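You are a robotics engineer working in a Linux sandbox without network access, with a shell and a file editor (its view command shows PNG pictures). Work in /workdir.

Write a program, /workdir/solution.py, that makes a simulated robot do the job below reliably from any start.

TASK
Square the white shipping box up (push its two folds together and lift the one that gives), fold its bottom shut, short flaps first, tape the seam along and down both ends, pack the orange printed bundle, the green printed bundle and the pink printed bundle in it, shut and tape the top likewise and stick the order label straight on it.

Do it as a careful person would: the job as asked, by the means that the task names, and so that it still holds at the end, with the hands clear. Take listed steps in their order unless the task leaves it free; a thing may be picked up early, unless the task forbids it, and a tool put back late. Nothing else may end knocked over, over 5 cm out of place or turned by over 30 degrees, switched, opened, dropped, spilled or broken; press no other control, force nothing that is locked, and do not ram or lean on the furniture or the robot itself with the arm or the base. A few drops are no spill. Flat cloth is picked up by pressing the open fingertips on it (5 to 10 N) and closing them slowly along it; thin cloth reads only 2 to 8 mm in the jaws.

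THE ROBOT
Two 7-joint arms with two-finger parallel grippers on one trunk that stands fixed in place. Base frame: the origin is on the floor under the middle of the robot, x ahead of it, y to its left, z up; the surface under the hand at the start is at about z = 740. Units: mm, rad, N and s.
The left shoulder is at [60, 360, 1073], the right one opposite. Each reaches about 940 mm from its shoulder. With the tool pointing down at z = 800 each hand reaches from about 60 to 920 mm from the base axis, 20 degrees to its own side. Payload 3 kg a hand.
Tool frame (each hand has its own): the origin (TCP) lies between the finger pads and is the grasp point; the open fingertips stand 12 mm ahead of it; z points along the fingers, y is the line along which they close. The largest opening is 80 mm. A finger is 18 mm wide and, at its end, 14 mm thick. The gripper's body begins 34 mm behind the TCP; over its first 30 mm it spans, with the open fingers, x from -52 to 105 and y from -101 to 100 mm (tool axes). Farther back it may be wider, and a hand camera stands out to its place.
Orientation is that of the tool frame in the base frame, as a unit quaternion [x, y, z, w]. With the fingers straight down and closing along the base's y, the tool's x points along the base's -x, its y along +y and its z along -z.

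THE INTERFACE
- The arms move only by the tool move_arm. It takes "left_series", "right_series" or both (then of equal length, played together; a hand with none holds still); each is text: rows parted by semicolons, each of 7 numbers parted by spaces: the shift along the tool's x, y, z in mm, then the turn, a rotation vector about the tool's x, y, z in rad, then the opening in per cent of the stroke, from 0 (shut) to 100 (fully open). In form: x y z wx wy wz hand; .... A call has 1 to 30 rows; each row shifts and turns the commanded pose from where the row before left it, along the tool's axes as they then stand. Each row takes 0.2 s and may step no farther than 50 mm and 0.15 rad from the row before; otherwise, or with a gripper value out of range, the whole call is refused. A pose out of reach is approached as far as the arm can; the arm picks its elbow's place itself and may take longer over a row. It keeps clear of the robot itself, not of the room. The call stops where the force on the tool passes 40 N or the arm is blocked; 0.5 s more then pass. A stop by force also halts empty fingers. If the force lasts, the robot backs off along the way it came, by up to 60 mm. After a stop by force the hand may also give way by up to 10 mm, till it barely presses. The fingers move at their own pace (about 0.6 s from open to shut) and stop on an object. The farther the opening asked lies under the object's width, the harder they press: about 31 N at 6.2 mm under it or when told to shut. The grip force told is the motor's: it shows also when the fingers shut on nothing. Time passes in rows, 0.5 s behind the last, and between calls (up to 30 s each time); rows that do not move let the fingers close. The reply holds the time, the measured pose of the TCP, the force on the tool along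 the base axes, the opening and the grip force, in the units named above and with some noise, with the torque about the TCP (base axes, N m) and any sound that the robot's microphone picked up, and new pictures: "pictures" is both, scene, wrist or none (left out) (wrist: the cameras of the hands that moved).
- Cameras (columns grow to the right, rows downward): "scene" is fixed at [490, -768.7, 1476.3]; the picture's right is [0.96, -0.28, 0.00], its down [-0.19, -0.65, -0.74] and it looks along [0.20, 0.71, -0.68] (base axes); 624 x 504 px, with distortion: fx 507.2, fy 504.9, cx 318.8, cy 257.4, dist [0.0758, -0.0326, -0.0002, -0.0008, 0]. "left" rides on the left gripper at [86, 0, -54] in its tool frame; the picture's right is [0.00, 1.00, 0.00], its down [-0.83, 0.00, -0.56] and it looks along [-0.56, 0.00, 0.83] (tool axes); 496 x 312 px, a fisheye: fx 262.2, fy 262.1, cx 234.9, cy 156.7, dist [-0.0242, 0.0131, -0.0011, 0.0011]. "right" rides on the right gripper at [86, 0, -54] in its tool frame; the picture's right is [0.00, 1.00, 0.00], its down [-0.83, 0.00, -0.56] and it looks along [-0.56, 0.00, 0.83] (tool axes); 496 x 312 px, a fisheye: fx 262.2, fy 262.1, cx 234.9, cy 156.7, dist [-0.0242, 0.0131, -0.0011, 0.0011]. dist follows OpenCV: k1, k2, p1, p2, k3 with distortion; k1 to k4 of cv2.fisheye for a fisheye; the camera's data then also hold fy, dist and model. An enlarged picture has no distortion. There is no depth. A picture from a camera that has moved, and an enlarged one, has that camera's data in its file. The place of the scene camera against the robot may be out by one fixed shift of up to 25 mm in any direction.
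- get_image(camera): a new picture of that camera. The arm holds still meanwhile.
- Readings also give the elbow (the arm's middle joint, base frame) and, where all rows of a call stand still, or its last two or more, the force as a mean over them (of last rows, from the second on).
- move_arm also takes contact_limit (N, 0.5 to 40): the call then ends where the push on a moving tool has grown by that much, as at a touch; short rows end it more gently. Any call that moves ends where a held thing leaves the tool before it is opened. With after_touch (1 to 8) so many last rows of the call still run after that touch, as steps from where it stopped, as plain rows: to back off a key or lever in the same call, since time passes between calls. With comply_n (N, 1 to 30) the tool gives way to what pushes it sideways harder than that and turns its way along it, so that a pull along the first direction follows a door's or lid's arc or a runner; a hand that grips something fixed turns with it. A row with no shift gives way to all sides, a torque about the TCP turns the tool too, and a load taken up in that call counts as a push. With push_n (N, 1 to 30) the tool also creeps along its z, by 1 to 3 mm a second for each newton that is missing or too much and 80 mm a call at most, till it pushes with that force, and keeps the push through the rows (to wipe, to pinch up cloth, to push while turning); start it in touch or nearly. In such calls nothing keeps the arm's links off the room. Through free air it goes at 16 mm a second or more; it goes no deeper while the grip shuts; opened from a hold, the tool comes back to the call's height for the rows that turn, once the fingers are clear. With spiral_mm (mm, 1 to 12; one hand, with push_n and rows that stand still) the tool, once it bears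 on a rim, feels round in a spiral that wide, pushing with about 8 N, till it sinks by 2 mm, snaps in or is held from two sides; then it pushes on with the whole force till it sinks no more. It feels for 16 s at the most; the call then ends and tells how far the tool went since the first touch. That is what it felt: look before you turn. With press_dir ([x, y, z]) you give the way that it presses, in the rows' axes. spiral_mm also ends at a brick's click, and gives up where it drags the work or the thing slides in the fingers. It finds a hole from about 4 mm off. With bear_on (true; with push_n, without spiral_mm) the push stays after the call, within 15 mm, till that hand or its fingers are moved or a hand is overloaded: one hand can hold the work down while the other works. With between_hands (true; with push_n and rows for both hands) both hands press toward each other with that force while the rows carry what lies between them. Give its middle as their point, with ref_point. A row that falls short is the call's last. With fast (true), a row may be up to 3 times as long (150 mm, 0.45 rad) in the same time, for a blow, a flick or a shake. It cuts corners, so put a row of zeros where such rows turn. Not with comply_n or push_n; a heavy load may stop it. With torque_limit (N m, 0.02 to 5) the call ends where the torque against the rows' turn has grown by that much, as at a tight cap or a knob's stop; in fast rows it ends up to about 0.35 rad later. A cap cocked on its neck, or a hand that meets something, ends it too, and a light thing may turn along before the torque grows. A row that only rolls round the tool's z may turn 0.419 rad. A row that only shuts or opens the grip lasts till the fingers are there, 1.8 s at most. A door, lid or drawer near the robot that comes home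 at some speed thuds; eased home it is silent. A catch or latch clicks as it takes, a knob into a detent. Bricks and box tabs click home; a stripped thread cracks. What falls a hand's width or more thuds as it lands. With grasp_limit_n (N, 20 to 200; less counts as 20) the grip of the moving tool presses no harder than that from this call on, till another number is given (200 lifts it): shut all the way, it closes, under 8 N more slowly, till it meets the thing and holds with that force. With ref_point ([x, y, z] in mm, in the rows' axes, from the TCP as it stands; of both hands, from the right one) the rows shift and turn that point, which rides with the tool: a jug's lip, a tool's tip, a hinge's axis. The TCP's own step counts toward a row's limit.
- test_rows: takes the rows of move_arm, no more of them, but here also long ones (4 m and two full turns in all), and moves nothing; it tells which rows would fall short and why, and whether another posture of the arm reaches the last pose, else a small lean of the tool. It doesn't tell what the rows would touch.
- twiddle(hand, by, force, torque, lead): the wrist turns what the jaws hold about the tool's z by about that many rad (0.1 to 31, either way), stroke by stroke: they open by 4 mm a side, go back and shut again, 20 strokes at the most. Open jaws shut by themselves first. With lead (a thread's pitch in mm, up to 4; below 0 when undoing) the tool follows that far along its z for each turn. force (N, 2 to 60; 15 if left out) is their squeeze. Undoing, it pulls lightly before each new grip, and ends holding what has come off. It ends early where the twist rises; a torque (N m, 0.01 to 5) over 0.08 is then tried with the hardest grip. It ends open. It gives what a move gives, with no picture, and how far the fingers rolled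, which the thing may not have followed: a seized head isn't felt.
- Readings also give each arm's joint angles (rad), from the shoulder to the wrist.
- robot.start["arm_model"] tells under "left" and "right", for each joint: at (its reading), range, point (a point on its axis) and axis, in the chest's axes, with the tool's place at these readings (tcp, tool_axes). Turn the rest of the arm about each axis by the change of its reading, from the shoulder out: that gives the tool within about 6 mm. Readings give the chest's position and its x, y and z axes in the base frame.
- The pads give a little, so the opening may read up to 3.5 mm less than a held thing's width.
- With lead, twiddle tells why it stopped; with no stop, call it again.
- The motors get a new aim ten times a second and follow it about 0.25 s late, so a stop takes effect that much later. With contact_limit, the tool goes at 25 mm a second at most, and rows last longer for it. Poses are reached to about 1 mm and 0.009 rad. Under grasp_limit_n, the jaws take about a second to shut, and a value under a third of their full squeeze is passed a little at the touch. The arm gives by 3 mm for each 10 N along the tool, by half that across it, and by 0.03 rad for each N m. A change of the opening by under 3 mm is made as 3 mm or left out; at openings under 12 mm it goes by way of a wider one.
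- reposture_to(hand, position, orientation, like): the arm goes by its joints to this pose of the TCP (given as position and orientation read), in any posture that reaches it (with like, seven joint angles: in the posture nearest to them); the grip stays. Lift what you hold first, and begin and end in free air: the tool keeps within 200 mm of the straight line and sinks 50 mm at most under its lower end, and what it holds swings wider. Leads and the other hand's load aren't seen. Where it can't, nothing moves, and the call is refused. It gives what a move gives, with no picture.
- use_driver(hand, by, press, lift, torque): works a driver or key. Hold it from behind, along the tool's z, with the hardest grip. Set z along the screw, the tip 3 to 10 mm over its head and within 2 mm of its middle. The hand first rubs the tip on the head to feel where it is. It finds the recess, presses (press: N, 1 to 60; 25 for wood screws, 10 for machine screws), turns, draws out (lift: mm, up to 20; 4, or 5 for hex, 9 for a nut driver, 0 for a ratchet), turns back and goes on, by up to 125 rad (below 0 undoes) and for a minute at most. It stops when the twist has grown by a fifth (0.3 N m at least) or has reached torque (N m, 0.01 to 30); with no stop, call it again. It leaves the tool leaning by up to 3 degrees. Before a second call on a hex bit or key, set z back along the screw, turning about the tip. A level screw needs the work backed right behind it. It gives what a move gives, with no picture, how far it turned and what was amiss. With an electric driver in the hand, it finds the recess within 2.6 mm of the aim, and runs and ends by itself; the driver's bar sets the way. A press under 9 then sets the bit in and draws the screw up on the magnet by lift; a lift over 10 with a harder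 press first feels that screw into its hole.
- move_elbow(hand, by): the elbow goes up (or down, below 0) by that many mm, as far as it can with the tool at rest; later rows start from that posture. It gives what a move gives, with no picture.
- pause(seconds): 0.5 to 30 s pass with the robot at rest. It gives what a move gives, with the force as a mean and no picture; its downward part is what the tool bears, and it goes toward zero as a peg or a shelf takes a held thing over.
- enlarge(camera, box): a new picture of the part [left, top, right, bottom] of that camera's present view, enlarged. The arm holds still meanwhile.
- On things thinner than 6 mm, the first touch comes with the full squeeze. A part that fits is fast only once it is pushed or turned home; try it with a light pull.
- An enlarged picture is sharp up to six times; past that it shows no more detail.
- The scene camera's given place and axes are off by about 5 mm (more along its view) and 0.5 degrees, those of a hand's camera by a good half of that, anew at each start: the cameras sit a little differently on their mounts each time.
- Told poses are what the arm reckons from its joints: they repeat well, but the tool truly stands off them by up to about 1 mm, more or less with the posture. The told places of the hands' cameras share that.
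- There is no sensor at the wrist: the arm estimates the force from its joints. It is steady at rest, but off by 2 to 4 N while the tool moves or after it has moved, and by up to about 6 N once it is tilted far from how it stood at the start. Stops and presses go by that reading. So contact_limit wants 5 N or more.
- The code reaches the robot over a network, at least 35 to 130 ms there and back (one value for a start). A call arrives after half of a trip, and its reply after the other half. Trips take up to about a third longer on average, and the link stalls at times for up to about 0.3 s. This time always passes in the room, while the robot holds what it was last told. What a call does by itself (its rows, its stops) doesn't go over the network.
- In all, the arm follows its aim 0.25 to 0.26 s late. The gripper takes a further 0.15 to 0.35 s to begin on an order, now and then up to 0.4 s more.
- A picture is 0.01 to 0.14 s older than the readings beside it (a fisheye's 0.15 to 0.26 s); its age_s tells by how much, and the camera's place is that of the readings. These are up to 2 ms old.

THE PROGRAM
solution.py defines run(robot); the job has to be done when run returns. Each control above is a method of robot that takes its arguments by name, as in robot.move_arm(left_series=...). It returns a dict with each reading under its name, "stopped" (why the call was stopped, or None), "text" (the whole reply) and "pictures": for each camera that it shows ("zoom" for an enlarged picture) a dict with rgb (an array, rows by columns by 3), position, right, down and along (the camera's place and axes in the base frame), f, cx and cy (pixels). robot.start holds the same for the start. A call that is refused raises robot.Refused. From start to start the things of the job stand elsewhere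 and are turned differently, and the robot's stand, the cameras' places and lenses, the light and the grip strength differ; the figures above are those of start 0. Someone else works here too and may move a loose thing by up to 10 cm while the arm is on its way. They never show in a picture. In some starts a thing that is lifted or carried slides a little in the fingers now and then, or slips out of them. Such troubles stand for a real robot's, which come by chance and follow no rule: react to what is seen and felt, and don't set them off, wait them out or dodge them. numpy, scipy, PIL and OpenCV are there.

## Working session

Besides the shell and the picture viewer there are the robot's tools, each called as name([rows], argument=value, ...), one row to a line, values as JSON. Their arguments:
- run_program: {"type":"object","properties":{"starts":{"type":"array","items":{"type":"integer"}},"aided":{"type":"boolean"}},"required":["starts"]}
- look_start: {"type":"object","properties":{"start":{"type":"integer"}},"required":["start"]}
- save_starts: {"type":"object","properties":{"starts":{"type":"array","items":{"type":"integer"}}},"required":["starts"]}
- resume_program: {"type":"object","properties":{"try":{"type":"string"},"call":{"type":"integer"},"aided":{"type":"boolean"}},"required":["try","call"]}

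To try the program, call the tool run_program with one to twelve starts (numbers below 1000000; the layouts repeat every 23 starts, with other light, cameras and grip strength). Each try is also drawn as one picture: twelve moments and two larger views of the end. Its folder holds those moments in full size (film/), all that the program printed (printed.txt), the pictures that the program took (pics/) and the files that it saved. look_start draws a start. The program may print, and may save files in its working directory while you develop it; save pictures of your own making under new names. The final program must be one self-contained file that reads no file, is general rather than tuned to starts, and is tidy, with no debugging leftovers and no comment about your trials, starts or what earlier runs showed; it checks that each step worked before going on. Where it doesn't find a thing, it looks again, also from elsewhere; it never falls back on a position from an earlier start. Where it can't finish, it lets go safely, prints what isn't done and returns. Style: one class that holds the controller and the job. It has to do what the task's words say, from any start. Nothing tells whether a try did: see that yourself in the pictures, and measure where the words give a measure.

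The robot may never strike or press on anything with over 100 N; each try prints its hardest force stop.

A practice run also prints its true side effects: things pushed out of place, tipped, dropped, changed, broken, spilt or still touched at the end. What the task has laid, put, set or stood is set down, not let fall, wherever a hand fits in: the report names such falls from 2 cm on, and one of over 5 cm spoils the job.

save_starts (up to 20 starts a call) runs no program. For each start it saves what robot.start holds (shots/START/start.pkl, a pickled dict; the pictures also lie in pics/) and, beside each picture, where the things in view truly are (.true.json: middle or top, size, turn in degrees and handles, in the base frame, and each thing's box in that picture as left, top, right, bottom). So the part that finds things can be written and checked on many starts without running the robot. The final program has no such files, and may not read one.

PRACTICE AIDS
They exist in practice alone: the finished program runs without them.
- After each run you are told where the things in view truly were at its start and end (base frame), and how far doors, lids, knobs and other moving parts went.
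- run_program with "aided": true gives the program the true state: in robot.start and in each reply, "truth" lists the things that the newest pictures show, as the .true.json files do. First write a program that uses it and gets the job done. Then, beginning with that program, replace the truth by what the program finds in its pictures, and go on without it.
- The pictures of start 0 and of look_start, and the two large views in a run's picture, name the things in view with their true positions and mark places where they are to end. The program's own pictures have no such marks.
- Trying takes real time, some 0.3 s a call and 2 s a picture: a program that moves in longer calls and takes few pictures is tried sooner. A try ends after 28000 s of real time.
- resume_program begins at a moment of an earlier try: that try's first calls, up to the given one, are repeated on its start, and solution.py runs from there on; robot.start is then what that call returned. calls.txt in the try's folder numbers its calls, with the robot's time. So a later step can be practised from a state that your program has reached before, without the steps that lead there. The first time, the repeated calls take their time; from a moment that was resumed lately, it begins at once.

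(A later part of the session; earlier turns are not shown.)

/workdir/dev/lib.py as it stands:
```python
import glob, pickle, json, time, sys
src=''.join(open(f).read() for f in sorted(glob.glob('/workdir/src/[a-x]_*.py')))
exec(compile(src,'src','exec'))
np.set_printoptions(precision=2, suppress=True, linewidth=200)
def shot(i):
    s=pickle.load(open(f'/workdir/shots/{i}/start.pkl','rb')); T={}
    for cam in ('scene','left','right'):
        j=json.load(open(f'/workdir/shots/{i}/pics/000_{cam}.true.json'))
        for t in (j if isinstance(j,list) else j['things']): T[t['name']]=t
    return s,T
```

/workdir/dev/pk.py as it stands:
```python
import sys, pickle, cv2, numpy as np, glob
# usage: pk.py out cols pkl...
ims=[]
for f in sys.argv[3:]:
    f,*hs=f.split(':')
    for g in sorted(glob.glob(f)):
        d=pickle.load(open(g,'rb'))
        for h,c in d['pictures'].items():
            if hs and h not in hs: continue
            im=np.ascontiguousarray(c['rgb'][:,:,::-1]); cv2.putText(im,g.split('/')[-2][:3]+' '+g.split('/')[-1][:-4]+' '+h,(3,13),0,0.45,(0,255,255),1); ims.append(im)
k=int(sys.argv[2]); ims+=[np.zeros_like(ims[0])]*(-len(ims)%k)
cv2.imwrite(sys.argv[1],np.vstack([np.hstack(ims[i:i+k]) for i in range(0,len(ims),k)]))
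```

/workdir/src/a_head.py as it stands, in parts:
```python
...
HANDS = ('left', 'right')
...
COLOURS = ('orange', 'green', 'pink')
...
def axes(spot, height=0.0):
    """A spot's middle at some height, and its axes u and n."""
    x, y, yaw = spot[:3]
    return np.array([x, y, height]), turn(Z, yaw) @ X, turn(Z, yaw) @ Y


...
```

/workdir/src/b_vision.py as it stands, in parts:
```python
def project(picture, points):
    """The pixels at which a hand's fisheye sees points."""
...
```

```bash
cd /workdir; ls -la --time-style=full-iso runs/061_start*/printed.txt runs/061_start*/solution.py | cut -c24-; grep -A8 "== tip" runs/050_start0/printed.txt | cut -c1-200; cut -c1-200 runs/061_start2/printed.txt | head -64
```

```text
t   558 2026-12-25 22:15:07.622608798 +0000 runs/061_start1/printed.txt
t 51586 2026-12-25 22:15:03.436201954 +0000 runs/061_start1/solution.py
t  6726 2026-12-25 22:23:09.538626412 +0000 runs/061_start2/printed.txt
t 51586 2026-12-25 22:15:03.155516050 +0000 runs/061_start2/solution.py
t  1368 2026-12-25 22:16:15.030611262 +0000 runs/061_start3/printed.txt
t 51586 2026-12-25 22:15:03.118970753 +0000 runs/061_start3/solution.py
t   558 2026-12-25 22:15:06.950608773 +0000 runs/061_start5/printed.txt
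t 51586 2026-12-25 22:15:02.652207350 +0000 runs/061_start5/solution.py
== tip call 31 {'left': (0.89, 'j4', 30), 'right': (0.87, 'j4', 18)}
   sleeve [608.   -7.1 -90.   63.2]
near #39 t=92 L[611 183 852] f[-2.1 3.9 -4.2] w60 R[ 610 -205 852] f[-2.7 -1.8 -3.6] w60
      Bw=117 bbf=0 btf=0 fbf=0 ftf=-0 lbf=0 ltf=0 lw=63 rbf=-0 rtf=-0 rw=63
squeezed #41 t=96 L[612 144 854] f[-2.5 26.5 5.5] w59 R[ 612 -163 855] f[ -3.4 -18.1 3.5] w60
      Bw=91 bbf=0 btf=0 fbf=0 ftf=0 lbf=0 ltf=0 lw=89 rbf=-0 rtf=-0 rw=89
up #43 t=100 L[689 148 867] f[-3.3 19.8 -4.9] w60 R[ 688 -159 868] f[ -2.5 -18.1 -2.8] w60
      BOX[575, -6, 869] y-91 t90 Bw=90 bbf=0 btf=0 lbf=0 ltf=0 lw=90 rbf=-0 rtf=-0 rw=90
== square call 49 {'left': (0.5, 'j7', 47), 'right': (0.51, 'j7', 47)}
== survey call 0 {}
   station [655. -54. -20.]
== lay call 6 {'left': (0.62, 'j4', 1), 'right': (0.8, 'j4', 3)}
   flat [720.8 -17.  -93. ]
   flat [606. -20. -90.]
== open call 17 {'left': (0.78, 'j2', 12), 'right': (0.85, 'j2', 12)}
open130 #23 t=43 L[606 78 962] f[0.1 1.3 0.4] w0 R[ 606 -148 906] f[-0.1 0.2 -0.6] w0
down #26 t=81 L[606 170 758] f[ 0.8 0.3 -0.7] w0 R[ 606 -208 884] f[0.3 0.6 0.7] w0
free #28 t=85 L[606 195 958] f[-1.2 0.3 -0.2] w0 R[ 606 -251 1038] f[ 0.2 -0.1 -1.5] w0
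== tip call 28 {'left': (0.9, 'j4', 28), 'right': (0.87, 'j4', 27)}
   sleeve [610.  -15.4 -90.   61.3]
near #36 t=98 L[612 174 852] f[ 1. -0.5 1.3] w60 R[ 612 -216 852] f[ 0.5 0.8 -3. ] w60
squeezed #37 t=102 L[613 134 855] f[-1.6 19.3 13.3] w59 R[ 613 -172 856] f[ 1.2 -14.1 7. ] w62
up #38 t=106 L[687 138 867] f[ 0.7 14.8 0.7] w60 R[ 686 -168 867] f[ -0.5 -16.6 -1.9] w60
== square call 43 {'left': (0.5, 'j7', 41), 'right': (0.51, 'j7', 41)}
   upturned [652.  -15.4 -90.   89.7] BOX[570, -15, 866] y-90 t90 Bw=90 bbf=0 btf=0 fbf=0 lbf=0 ltf=0 lw=90 rbf=-0 rtf=0 rw=90
pinched #50 t=127 L[734 74 973] f[-0.6 0.1 -0.6] w3 R[ 570 -105 974] f[ 0.2 -0.2 -2.2] w3
sheared #52 t=132 L[713 129 984] f[-0.6 -2.5 -1.1] w3 R[ 592 -160 984] f[ 1.9 4. -0.1] w3
back #54 t=166 L[735 75 983] f[-0.6 0.3 -2.2] w3 R[ 571 -106 984] f[ 1. -0.9 -3.3] w3
   upturned [652.  -14.9 -90.   90.1] BOX[571, -15, 866] y-90 t90 Bw=90 bbf=-0 btf=0 fbf=0 lbf=0 ltf=0 lw=90 rbf=-0 rtf=0 rw=90
== short call 60 {'left': (1.05, 'j2', 56), 'right': (0.94, 'j4', 53)}
fold #63 t=184 L[651 143 887] f[ 1.5 -2.6 2.6] w80 R[ 652 -173 888] f[1.2 3.6 3.5] w80
   upturned [653.  -14.6 -90.   89.6] BOX[571, -14, 866] y-90 t90 Bw=90 bbf=-0 fbf=0 ftf=1 lbf=94 ltf=0 lw=90 rbf=93 rtf=0 rw=90
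== carry call 68 {'left': (1.12, 'j4', 62), 'right': (1.09, 'j4', 62)}
pinched #72 t=232 L[734 74 973] f[ 1.7 0.1 -0.8] w3 R[ 571 -103 974] f[-0.7 0.9 -0.6] w3
   upturned [654.9 -54.  -20.   90.1] BOX[627, -131, 866] y-20 t90 Bw=90 bbf=0 btf=1 fbf=0 ftf=1 lbf=94 ltf=0 lw=90 rbf=93 rtf=0 rw=90
== long call 80 {'left': (0.92, 'j4', 78), 'right': (0.95, 'j4', 72)}
closed #83 t=256 L[695 -31 932] f[-3.4 -3.4 8.3] w0 R[671 -98 932] f[3.2 6.1 6.2] w0
let up #86 t=292 L[ 716 26 1036] f[ 0.2 -0.5 -0.4] w0 R[671 -99 928] f[ 1.4 2.4 10. ] w0
astride #88 t=302 L[548 -17 928] f[ 0.1 1.2 14.4] w48 R[671 -99 928] f[0.9 1.1 9.6] w0
held #89 t=303 L[548 -17 928] f[ 0. 1. 14.7] w48 R[ 670 -100 982] f[ 0.8 -1.4 -0.8] w0
== tape1 call 89 {'left': (0.25, 'j7', 88), 'right': (1.0, 'j4', 82)}
   gun [ 660. -332.    5.]
at gun #97 t=313 L[548 -17 928] f[ 0. 1.1 14.9] w48 R[ 718 -327 767] f[ 0.3 -0.5 0. ] w56
   gun in hand [-0.3  0.1  0.4] [92.7 17.9  0.3]
   far wall 0.2968018654099751 -22
wall #109 t=342 L[548 -17 928] f[ 1.1 0.9 14.4] w48 R[ 881 -134 1009] f[ 5.7 -1.7 -5.7] w22
wall top rip #110 t=345 L[548 -17 928] f[ 2. 0. 13.9] w48 R[ 884 -135 1060] f[ 2. 0.6 -6. ] w22
   top 8.800000000000004 8.4
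middle #120 t=366 L[548 -17 928] f[ 2.7 0.1 13.4] w48 R[ 689 -65 1103] f[ 2.6 -0.1 3.2] w22
rehold #122 t=373 L[733 -15 929] f[-0.5 -0.9 5.8] w32 R[ 687 -65 1103] f[0.3 0.7 4.4] w22
edge #124 t=382 L[733 -15 929] f[-0.7 -0.5 6. ] w32 R[ 430 27 1070] f[1.5 0.8 2. ] w22
   near wall 1.9500248050393338
down #129 t=395 L[734 -15 929] f[ 3.2 -2. 5.2] w32 R[401 38 982] f[-2.6 1.5 -4.6] w22
   cut at 40
== flip call 142 {'left': (0.0, 'j1', 121), 'right': (0.04, 'j5', 125)}
   shut [656.6 -53.8 -19.   90. ] BOX[630, -131, 866] y-19 t90 Bw=90 bbf=90 btf=1 fbf=90 ftf=1 lbf=93 lw=90 rbf=93 rtf=0 rw=90
squeezed #151 t=456 L[689 39 849] f[3.1 7.8 0.5] w60 R[ 627 -146 849] f[ -3.5 -10.9 1.5] w60
over #156 t=472 L[690 40 802] f[4. 8.7 3.2] w60 R[ 627 -147 801] f[-3.1 -7.7 1.4] w60
== splay call 161 {'left': (0.76, 'j2', 157), 'right': (0.5, 'j4', 149)}
   upright [658.6 -54.8 -19.   90. ] BOX[632, -132, 787] y161 t90 Bw=90 bbf=90 btf=1 fbf=90 ftf=1 ltf=0 lw=90 rbf=92 rtf=0 rw=90
spread #167 t=497 L[696 51 817] f[2.6 4.6 5.4] w0 R[ 623 -160 815] f[-0.9 -4.3 6.5] w0
== orange call 168 {'left': (0.91, 'j2', 167), 'right': (0.97, 'j4', 168)}
    orange [747. 253.  -5.]
gripped #174 t=517 L[699 256 764] f[ 1.2 0. -1.1] w42 R[ 613 -188 975] f[-0.2 0.1 -1.6] w0
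   in hand [46.5 -1.1 16.6] [44.8  0.  16.3] 12
low #181 t=532 L[626 -6 798] f[-0.5 -0.2 -2.2] w42 R[ 612 -188 975] f[ 0. -1. 0.] w0
out #183 t=536 L[628 -5 989] f[ 0.9 -0.1 -2.6] w48 R[ 613 -188 975] f[-1.3 -1.6 -1.3] w0
     [('orang', 1, 40, 761.0, -17.0, 0), ('green', -1, 413, 754.0, 5.0, 0), ('pink ', 6, 488, 754.0, -180.0, 0)] BOX[629, -127, 787] y160 t90 Bw=90 bbf=90 btf=-77 fbf=90 ftf=-80 lbf=90 ltf=0 lw=90 rbf
== green call 185 {'left': (0.69, 'j7', 176), 'right': (0.97, 'j4', 177)}
    green [790. 336.   5.]
gripped #192 t=555 L[743 332 763] f[ 2. -0.3 -0.7] w42 R[ 613 -188 975] f[ 0.5 0.6 -1.5] w0
   in hand [45.8 -0.8 17.7] [44.8 -0.  16.3] 11
low #200 t=574 L[617 -28 805] f[ 0.5 -1.3 -2.3] w42 R[ 613 -188 975] f[ 1.1 -0.7 0.2] w0
```

```bash
cd /workdir; python3 dev/pk.py pics/m.png 4 'runs/061_start2/v*heldgun.pkl' 'runs/061_start2/v*_shut*.pkl' 'runs/061_start2/v*_upright.pkl' 'runs/061_start2/v*bundle_orange.pkl' 'runs/061_start2/v*held_orange.pkl' 'runs/061_start2/v*held_pink.pkl' 'runs/057_start0/v36*'  'runs/060_start0/v37*' 'runs/060_start0/v47*' 'runs/060_start0/v5*'
```

```text
(no output)
```

View /workdir/pics/m.png

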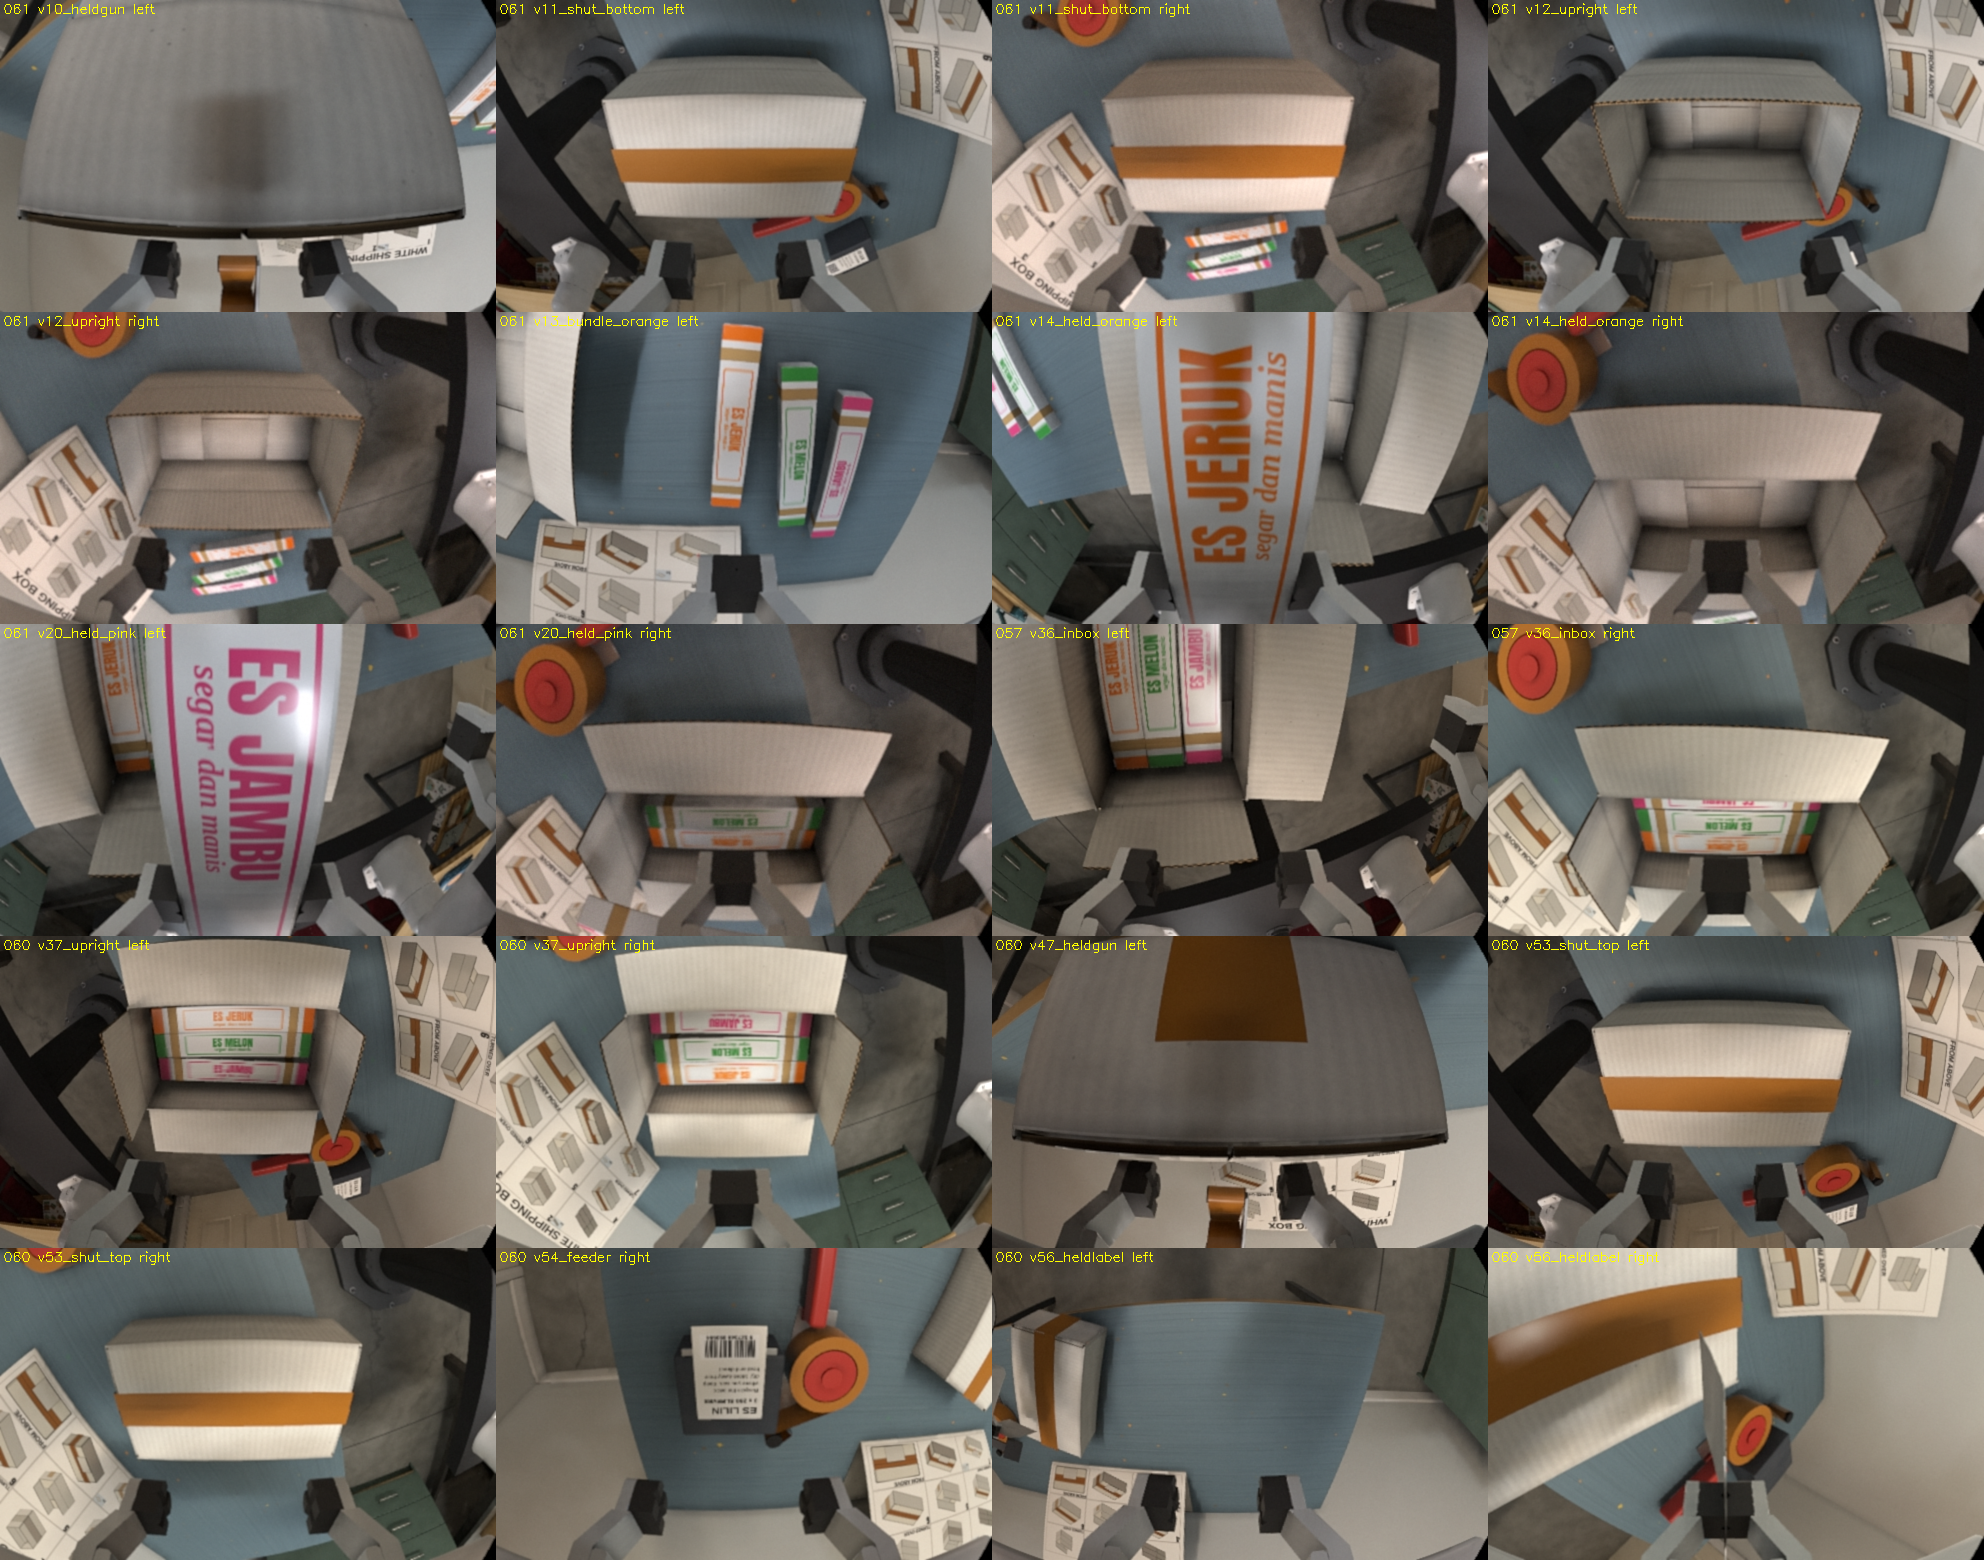

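```bash
cd /workdir; cat >> dev/lib.py <<'E'
def ortho(c, spot, z, hu, hn, k=2., tone=None):
    o,u,n=axes(spot,z)
    a=np.arange(-hu,hu,1/k); b=np.arange(hn,-hn,-1/k)
    P=o+a[None,:,None]*u+b[:,None,None]*n
    x,y=project(c,P)
    return cv2.remap(c['rgb'] if tone is None else c['tones'][tone],x.astype(np.float32),y.astype(np.float32),cv2.INTER_CUBIC)
def load(f): return pickle.load(open(sorted(glob.glob('/workdir/runs/'+f))[0],'rb'))
def ticks(im,k=2.):
    im=np.ascontiguousarray(im[:,:,::-1]); h,w=im.shape[:2]
    for a in range(-300,301,10):
        L=12 if a%50==0 else 5
        cv2.line(im,(int(w/2+a*k),0),(int(w/2+a*k),L),(0,255,255),1); cv2.line(im,(0,int(h/2+a*k)),(L,int(h/2+a*k)),(0,255,255),1)
    cv2.drawMarker(im,(w//2,h//2),(0,255,255),cv2.MARKER_CROSS,8)
    return im
def mont(ims,k,out='/workdir/pics/m.png'):
    H=max(i.shape[0] for i in ims); W=max(i.shape[1] for i in ims)
    ims=[np.pad(i,((0,H-i.shape[0]+2),(0,W-i.shape[1]+2),(0,0))) for i in ims]; ims+=[np.zeros_like(ims[0])]*(-len(ims)%k)
    cv2.imwrite(out,np.vstack([np.hstack(ims[i:i+k]) for i in range(0,len(ims),k)]))
E
cat > dev/t4.py <<'E'
from lib import *
ims=[]
for r in ('057_start0','061_start2'):
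    for c in COLOURS:
        d=load(r+'/v*bundle_'+c+'.pkl'); t=d['truth'][c+' printed bundle']
        ims.append(ticks(ortho(d['pictures']['left'],[*t['centre'][:2],t['yaw']],768,150,45)))
mont(ims,3,'/tmp/a.png'); ims=[]
for r in ('060_start0','061_start2'):
    d=load(r+'/v*_gun.pkl'); t=d['truth']['red tape gun']; h=t['handles'][0]; o,u,n=axes([*h[:2],t['yaw']]); o=o+100*u
    ims.append(ticks(ortho(d['pictures']['right'],[*o[:2],t['yaw']],786,170,100)))
    ims.append(ticks(ortho(d['pictures']['right'],[*o[:2],t['yaw']],798,170,100)))
d=load('060_start0/v*feeder.pkl'); t=d['truth']['order label']
ims.append(ticks(ortho(d['pictures']['right'],[*t['centre'][:2],t['yaw']+90],815,120,100)))
d=load('060_start0/v*shut_top.pkl'); 
for h in HANDS[:1]: ims.append(ticks(ortho(d['pictures'][h],[663.3,-45.7,-21],835,170,100)))
mont(ims,3,'/tmp/b.png'); mont([cv2.imread('/tmp/a.png'),cv2.imread('/tmp/b.png')],1)
E
cd dev; python3 t4.py
```

```text
Traceback (most recent call last):
  File "/workdir/dev/t4.py", line 9, in <module>
    d=load(r+'/v*_gun.pkl'); t=d['truth']['red tape gun']; h=t['handles'][0]; o,u,n=axes([*h[:2],t['yaw']]); o=o+100*u
                               ~~~~~~~~~~^^^^^^^^^^^^^^^^
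KeyError: 'red tape gun'
```

View /workdir/pics/m.png

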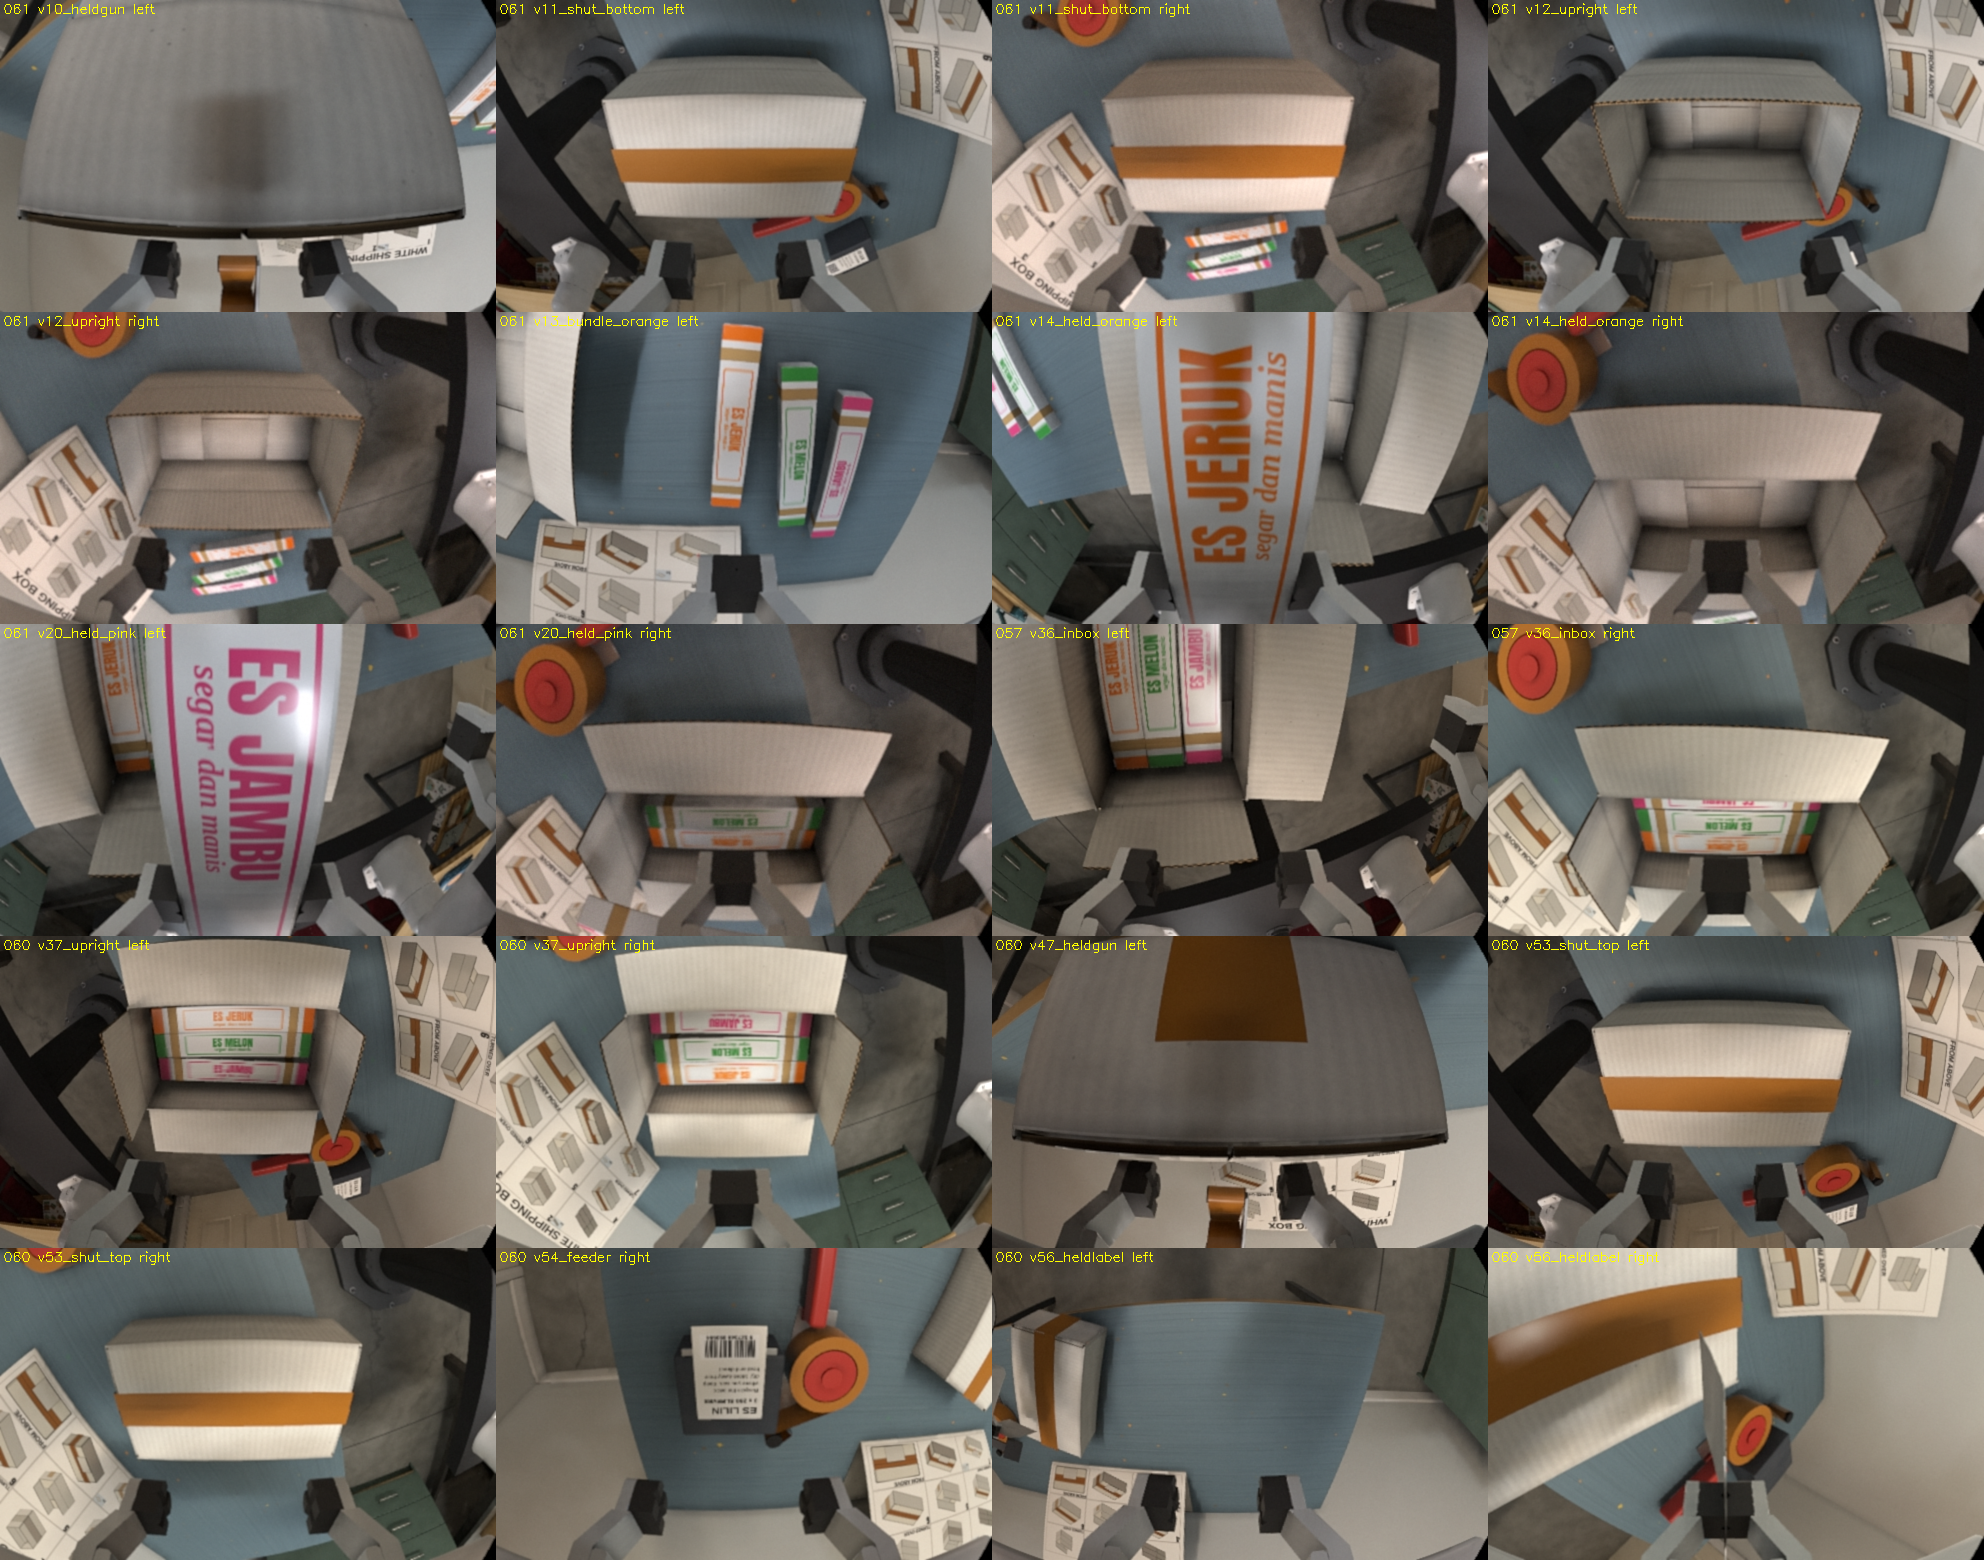

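```bash
cd /workdir/dev; sed -i "s/for r in ('060_start0','061_start2'):/for r,sp in (('060_start0',[652,-346,-2]),('061_start2',[660,-332,5])):/; s/t=d\['truth'\]\['red tape gun'\]; h=t\['handles'\]\[0\]; o,u,n=axes(\[\*h\[:2\],t\['yaw'\]\])/t={'yaw':sp[2]}; o,u,n=axes(sp)/; s/t=d\['truth'\]\['order label'\]/t={'centre':[773,-465],'yaw':-90}/" t4.py; python3 t4.py && echo ok
```

```text
ok
```

View /workdir/pics/m.png

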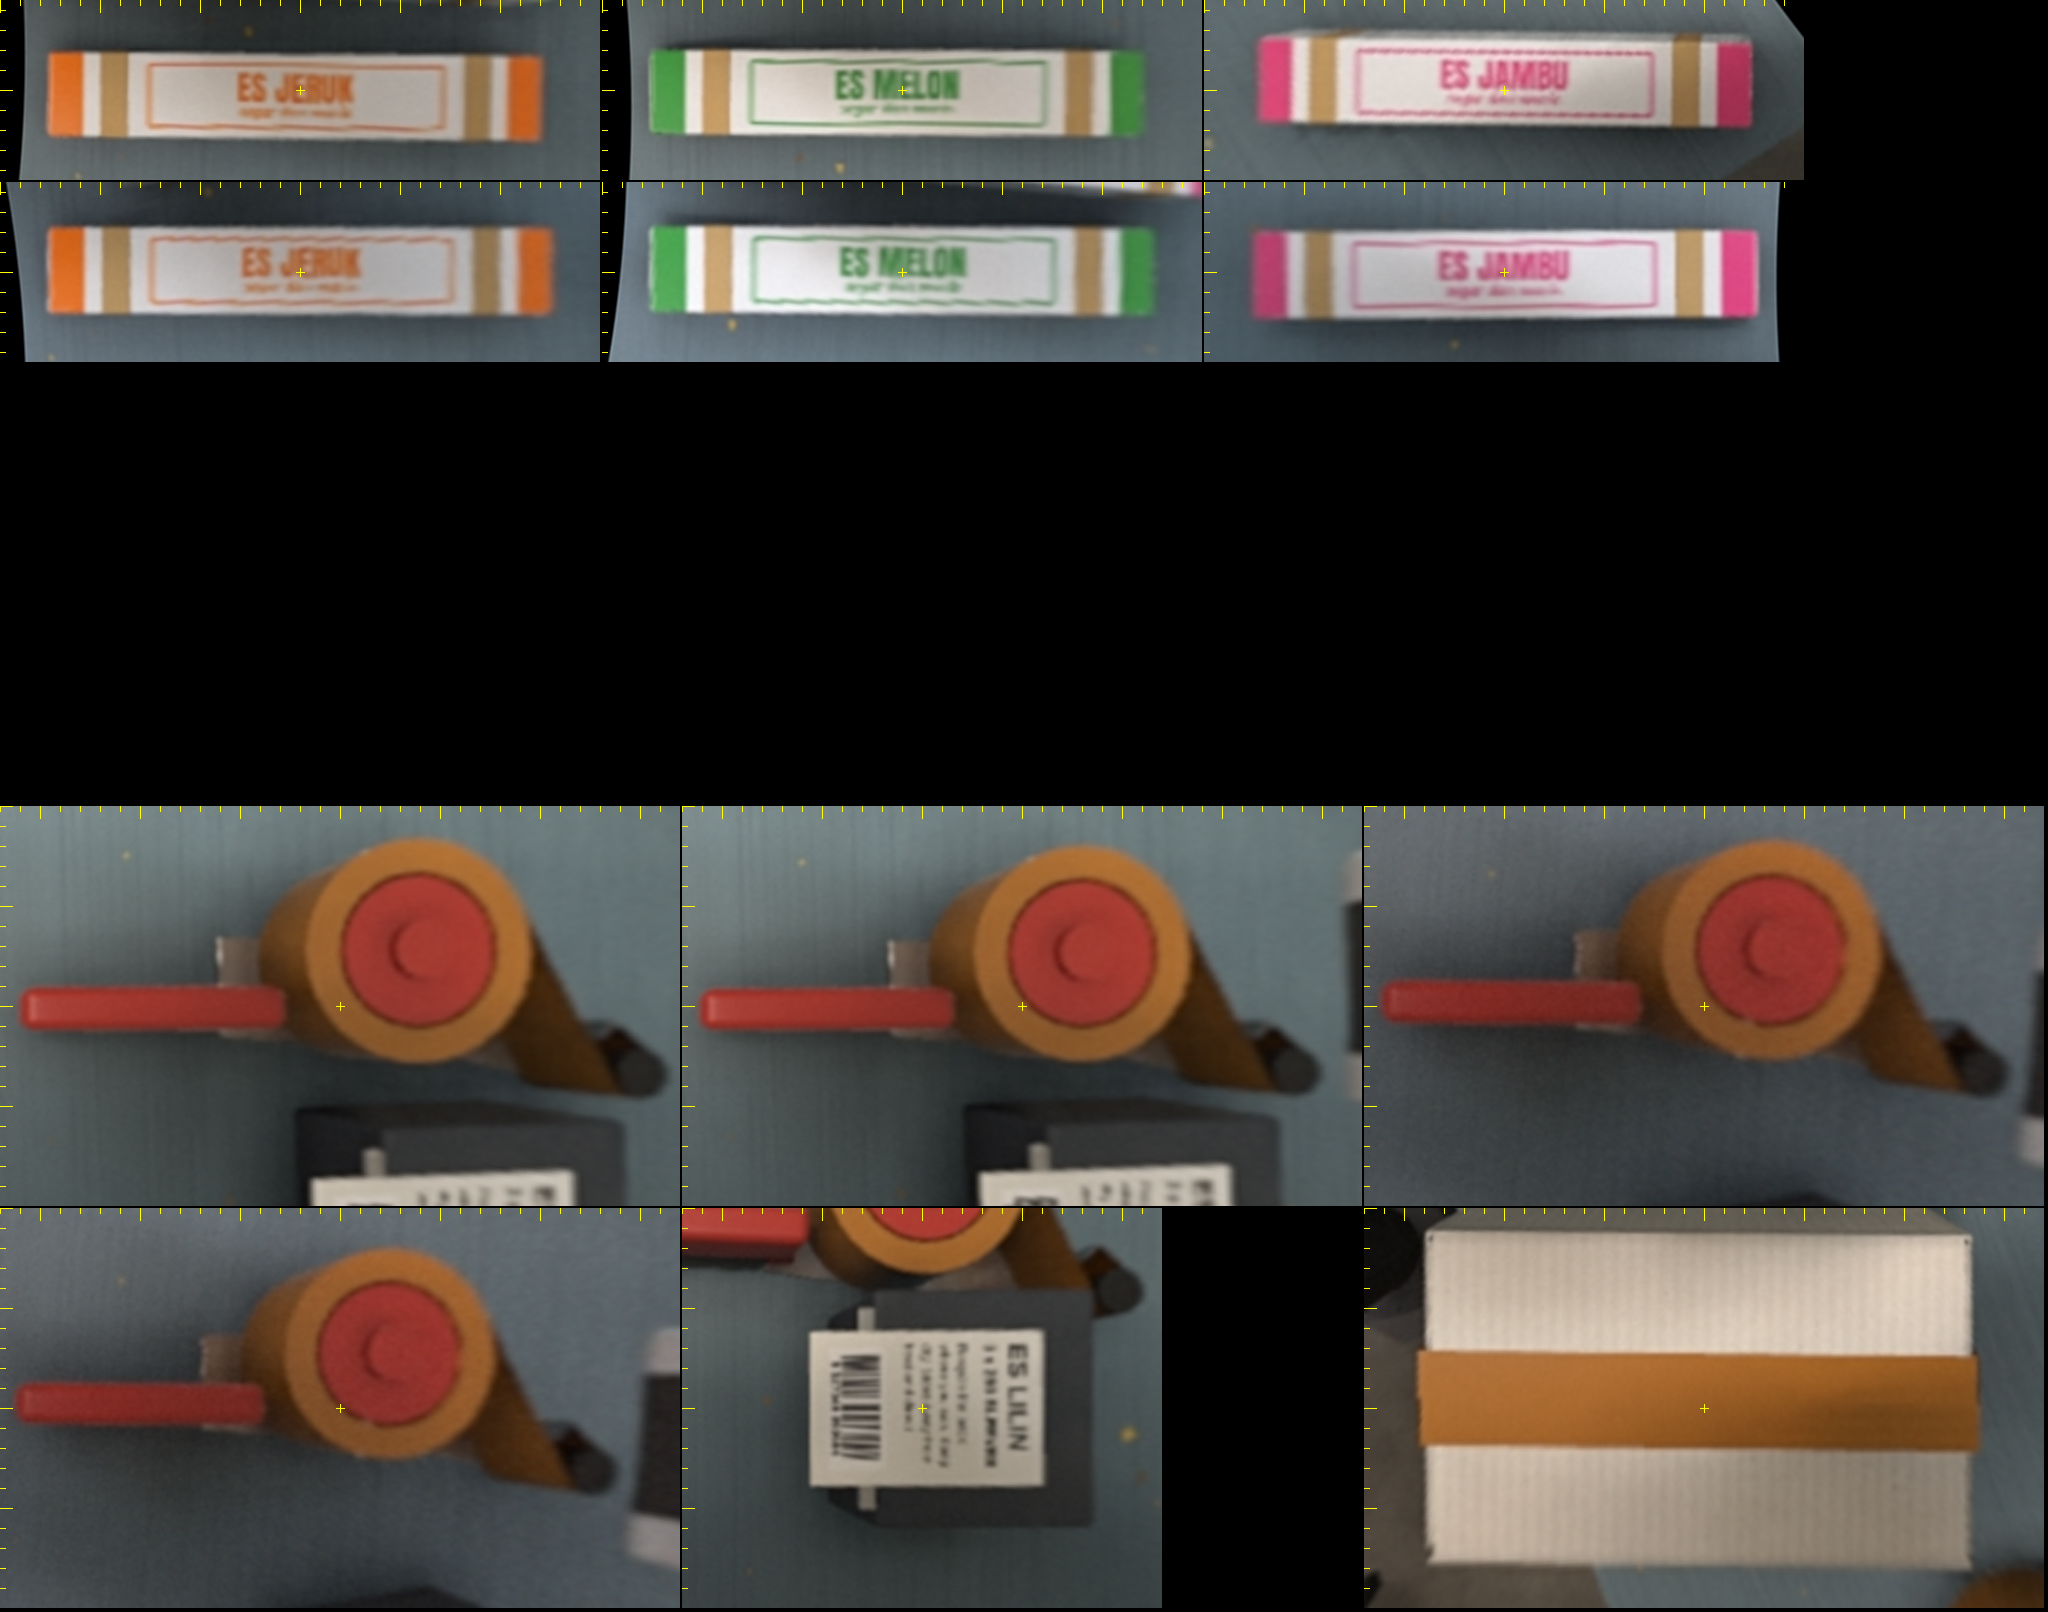

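```bash
cd /workdir/dev; cat > t5.py <<'E'
from lib import *
ims=[]
for i in (0,1,2,3,6,9):
    s,T=shot(i)
    for h in HANDS:
        c=s['pictures'][h]; p=np.array(s[h+'_position']); R=Rotation.from_quat(s[h+'_orientation']).as_matrix()
        k=4; im=cv2.resize(c['rgb'][205:312,60:420,::-1],None,fx=k,fy=k,interpolation=cv2.INTER_CUBIC)
        for sg in (-1,1):
          for q in [(9,40,12),(9,54,12),(9,40,-8),(9,54,-8),(-9,40,12)]:
            x,y=project(c,(p+R@(np.array(q)*[1,sg,1]))[None]); cv2.circle(im,(int((x[0]-60+.5)*k),int((y[0]-205+.5)*k)),3,(0,255,255),-1)
        ims.append(np.hstack([im[:,:420],im[:,-480:]]))
        print(i,h,c['f'],c['cx'],c['cy'],s[h+'_width'],R.T@(c['position']-p))
mont(ims[:8],2)
E
python3 t5.py
```

```text
0 left 262.2 234.9 156.7 79.9 [ 85.9   0.1 -55.4]
0 right 262.2 234.9 156.7 79.9 [ 85.81  -0.07 -53.73]
1 left 262.2 234.9 156.7 80.0 [ 85.3   0.4 -55. ]
1 right 262.2 234.9 156.7 80.0 [ 85.7   0.3 -54. ]
2 left 262.2 234.9 156.7 80.1 [ 86.8   0.4 -55.9]
2 right 262.2 234.9 156.7 80.1 [ 87.1   0.2 -53.8]
3 left 262.2 234.9 156.7 79.9 [ 86.69  -0.5  -55.67]
3 right 262.2 234.9 156.7 79.9 [ 87.1  -0.5 -53.9]
6 left 262.2 234.9 156.7 79.9 [ 85.9   0.1 -55.6]
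6 right 262.2 234.9 156.7 79.9 [ 85.4  -0.4 -54. ]
9 left 262.2 234.9 156.7 80.0 [ 86.2   0.7 -55.8]
9 right 262.2 234.9 156.7 80.0 [ 85.9   0.8 -53.9]
```

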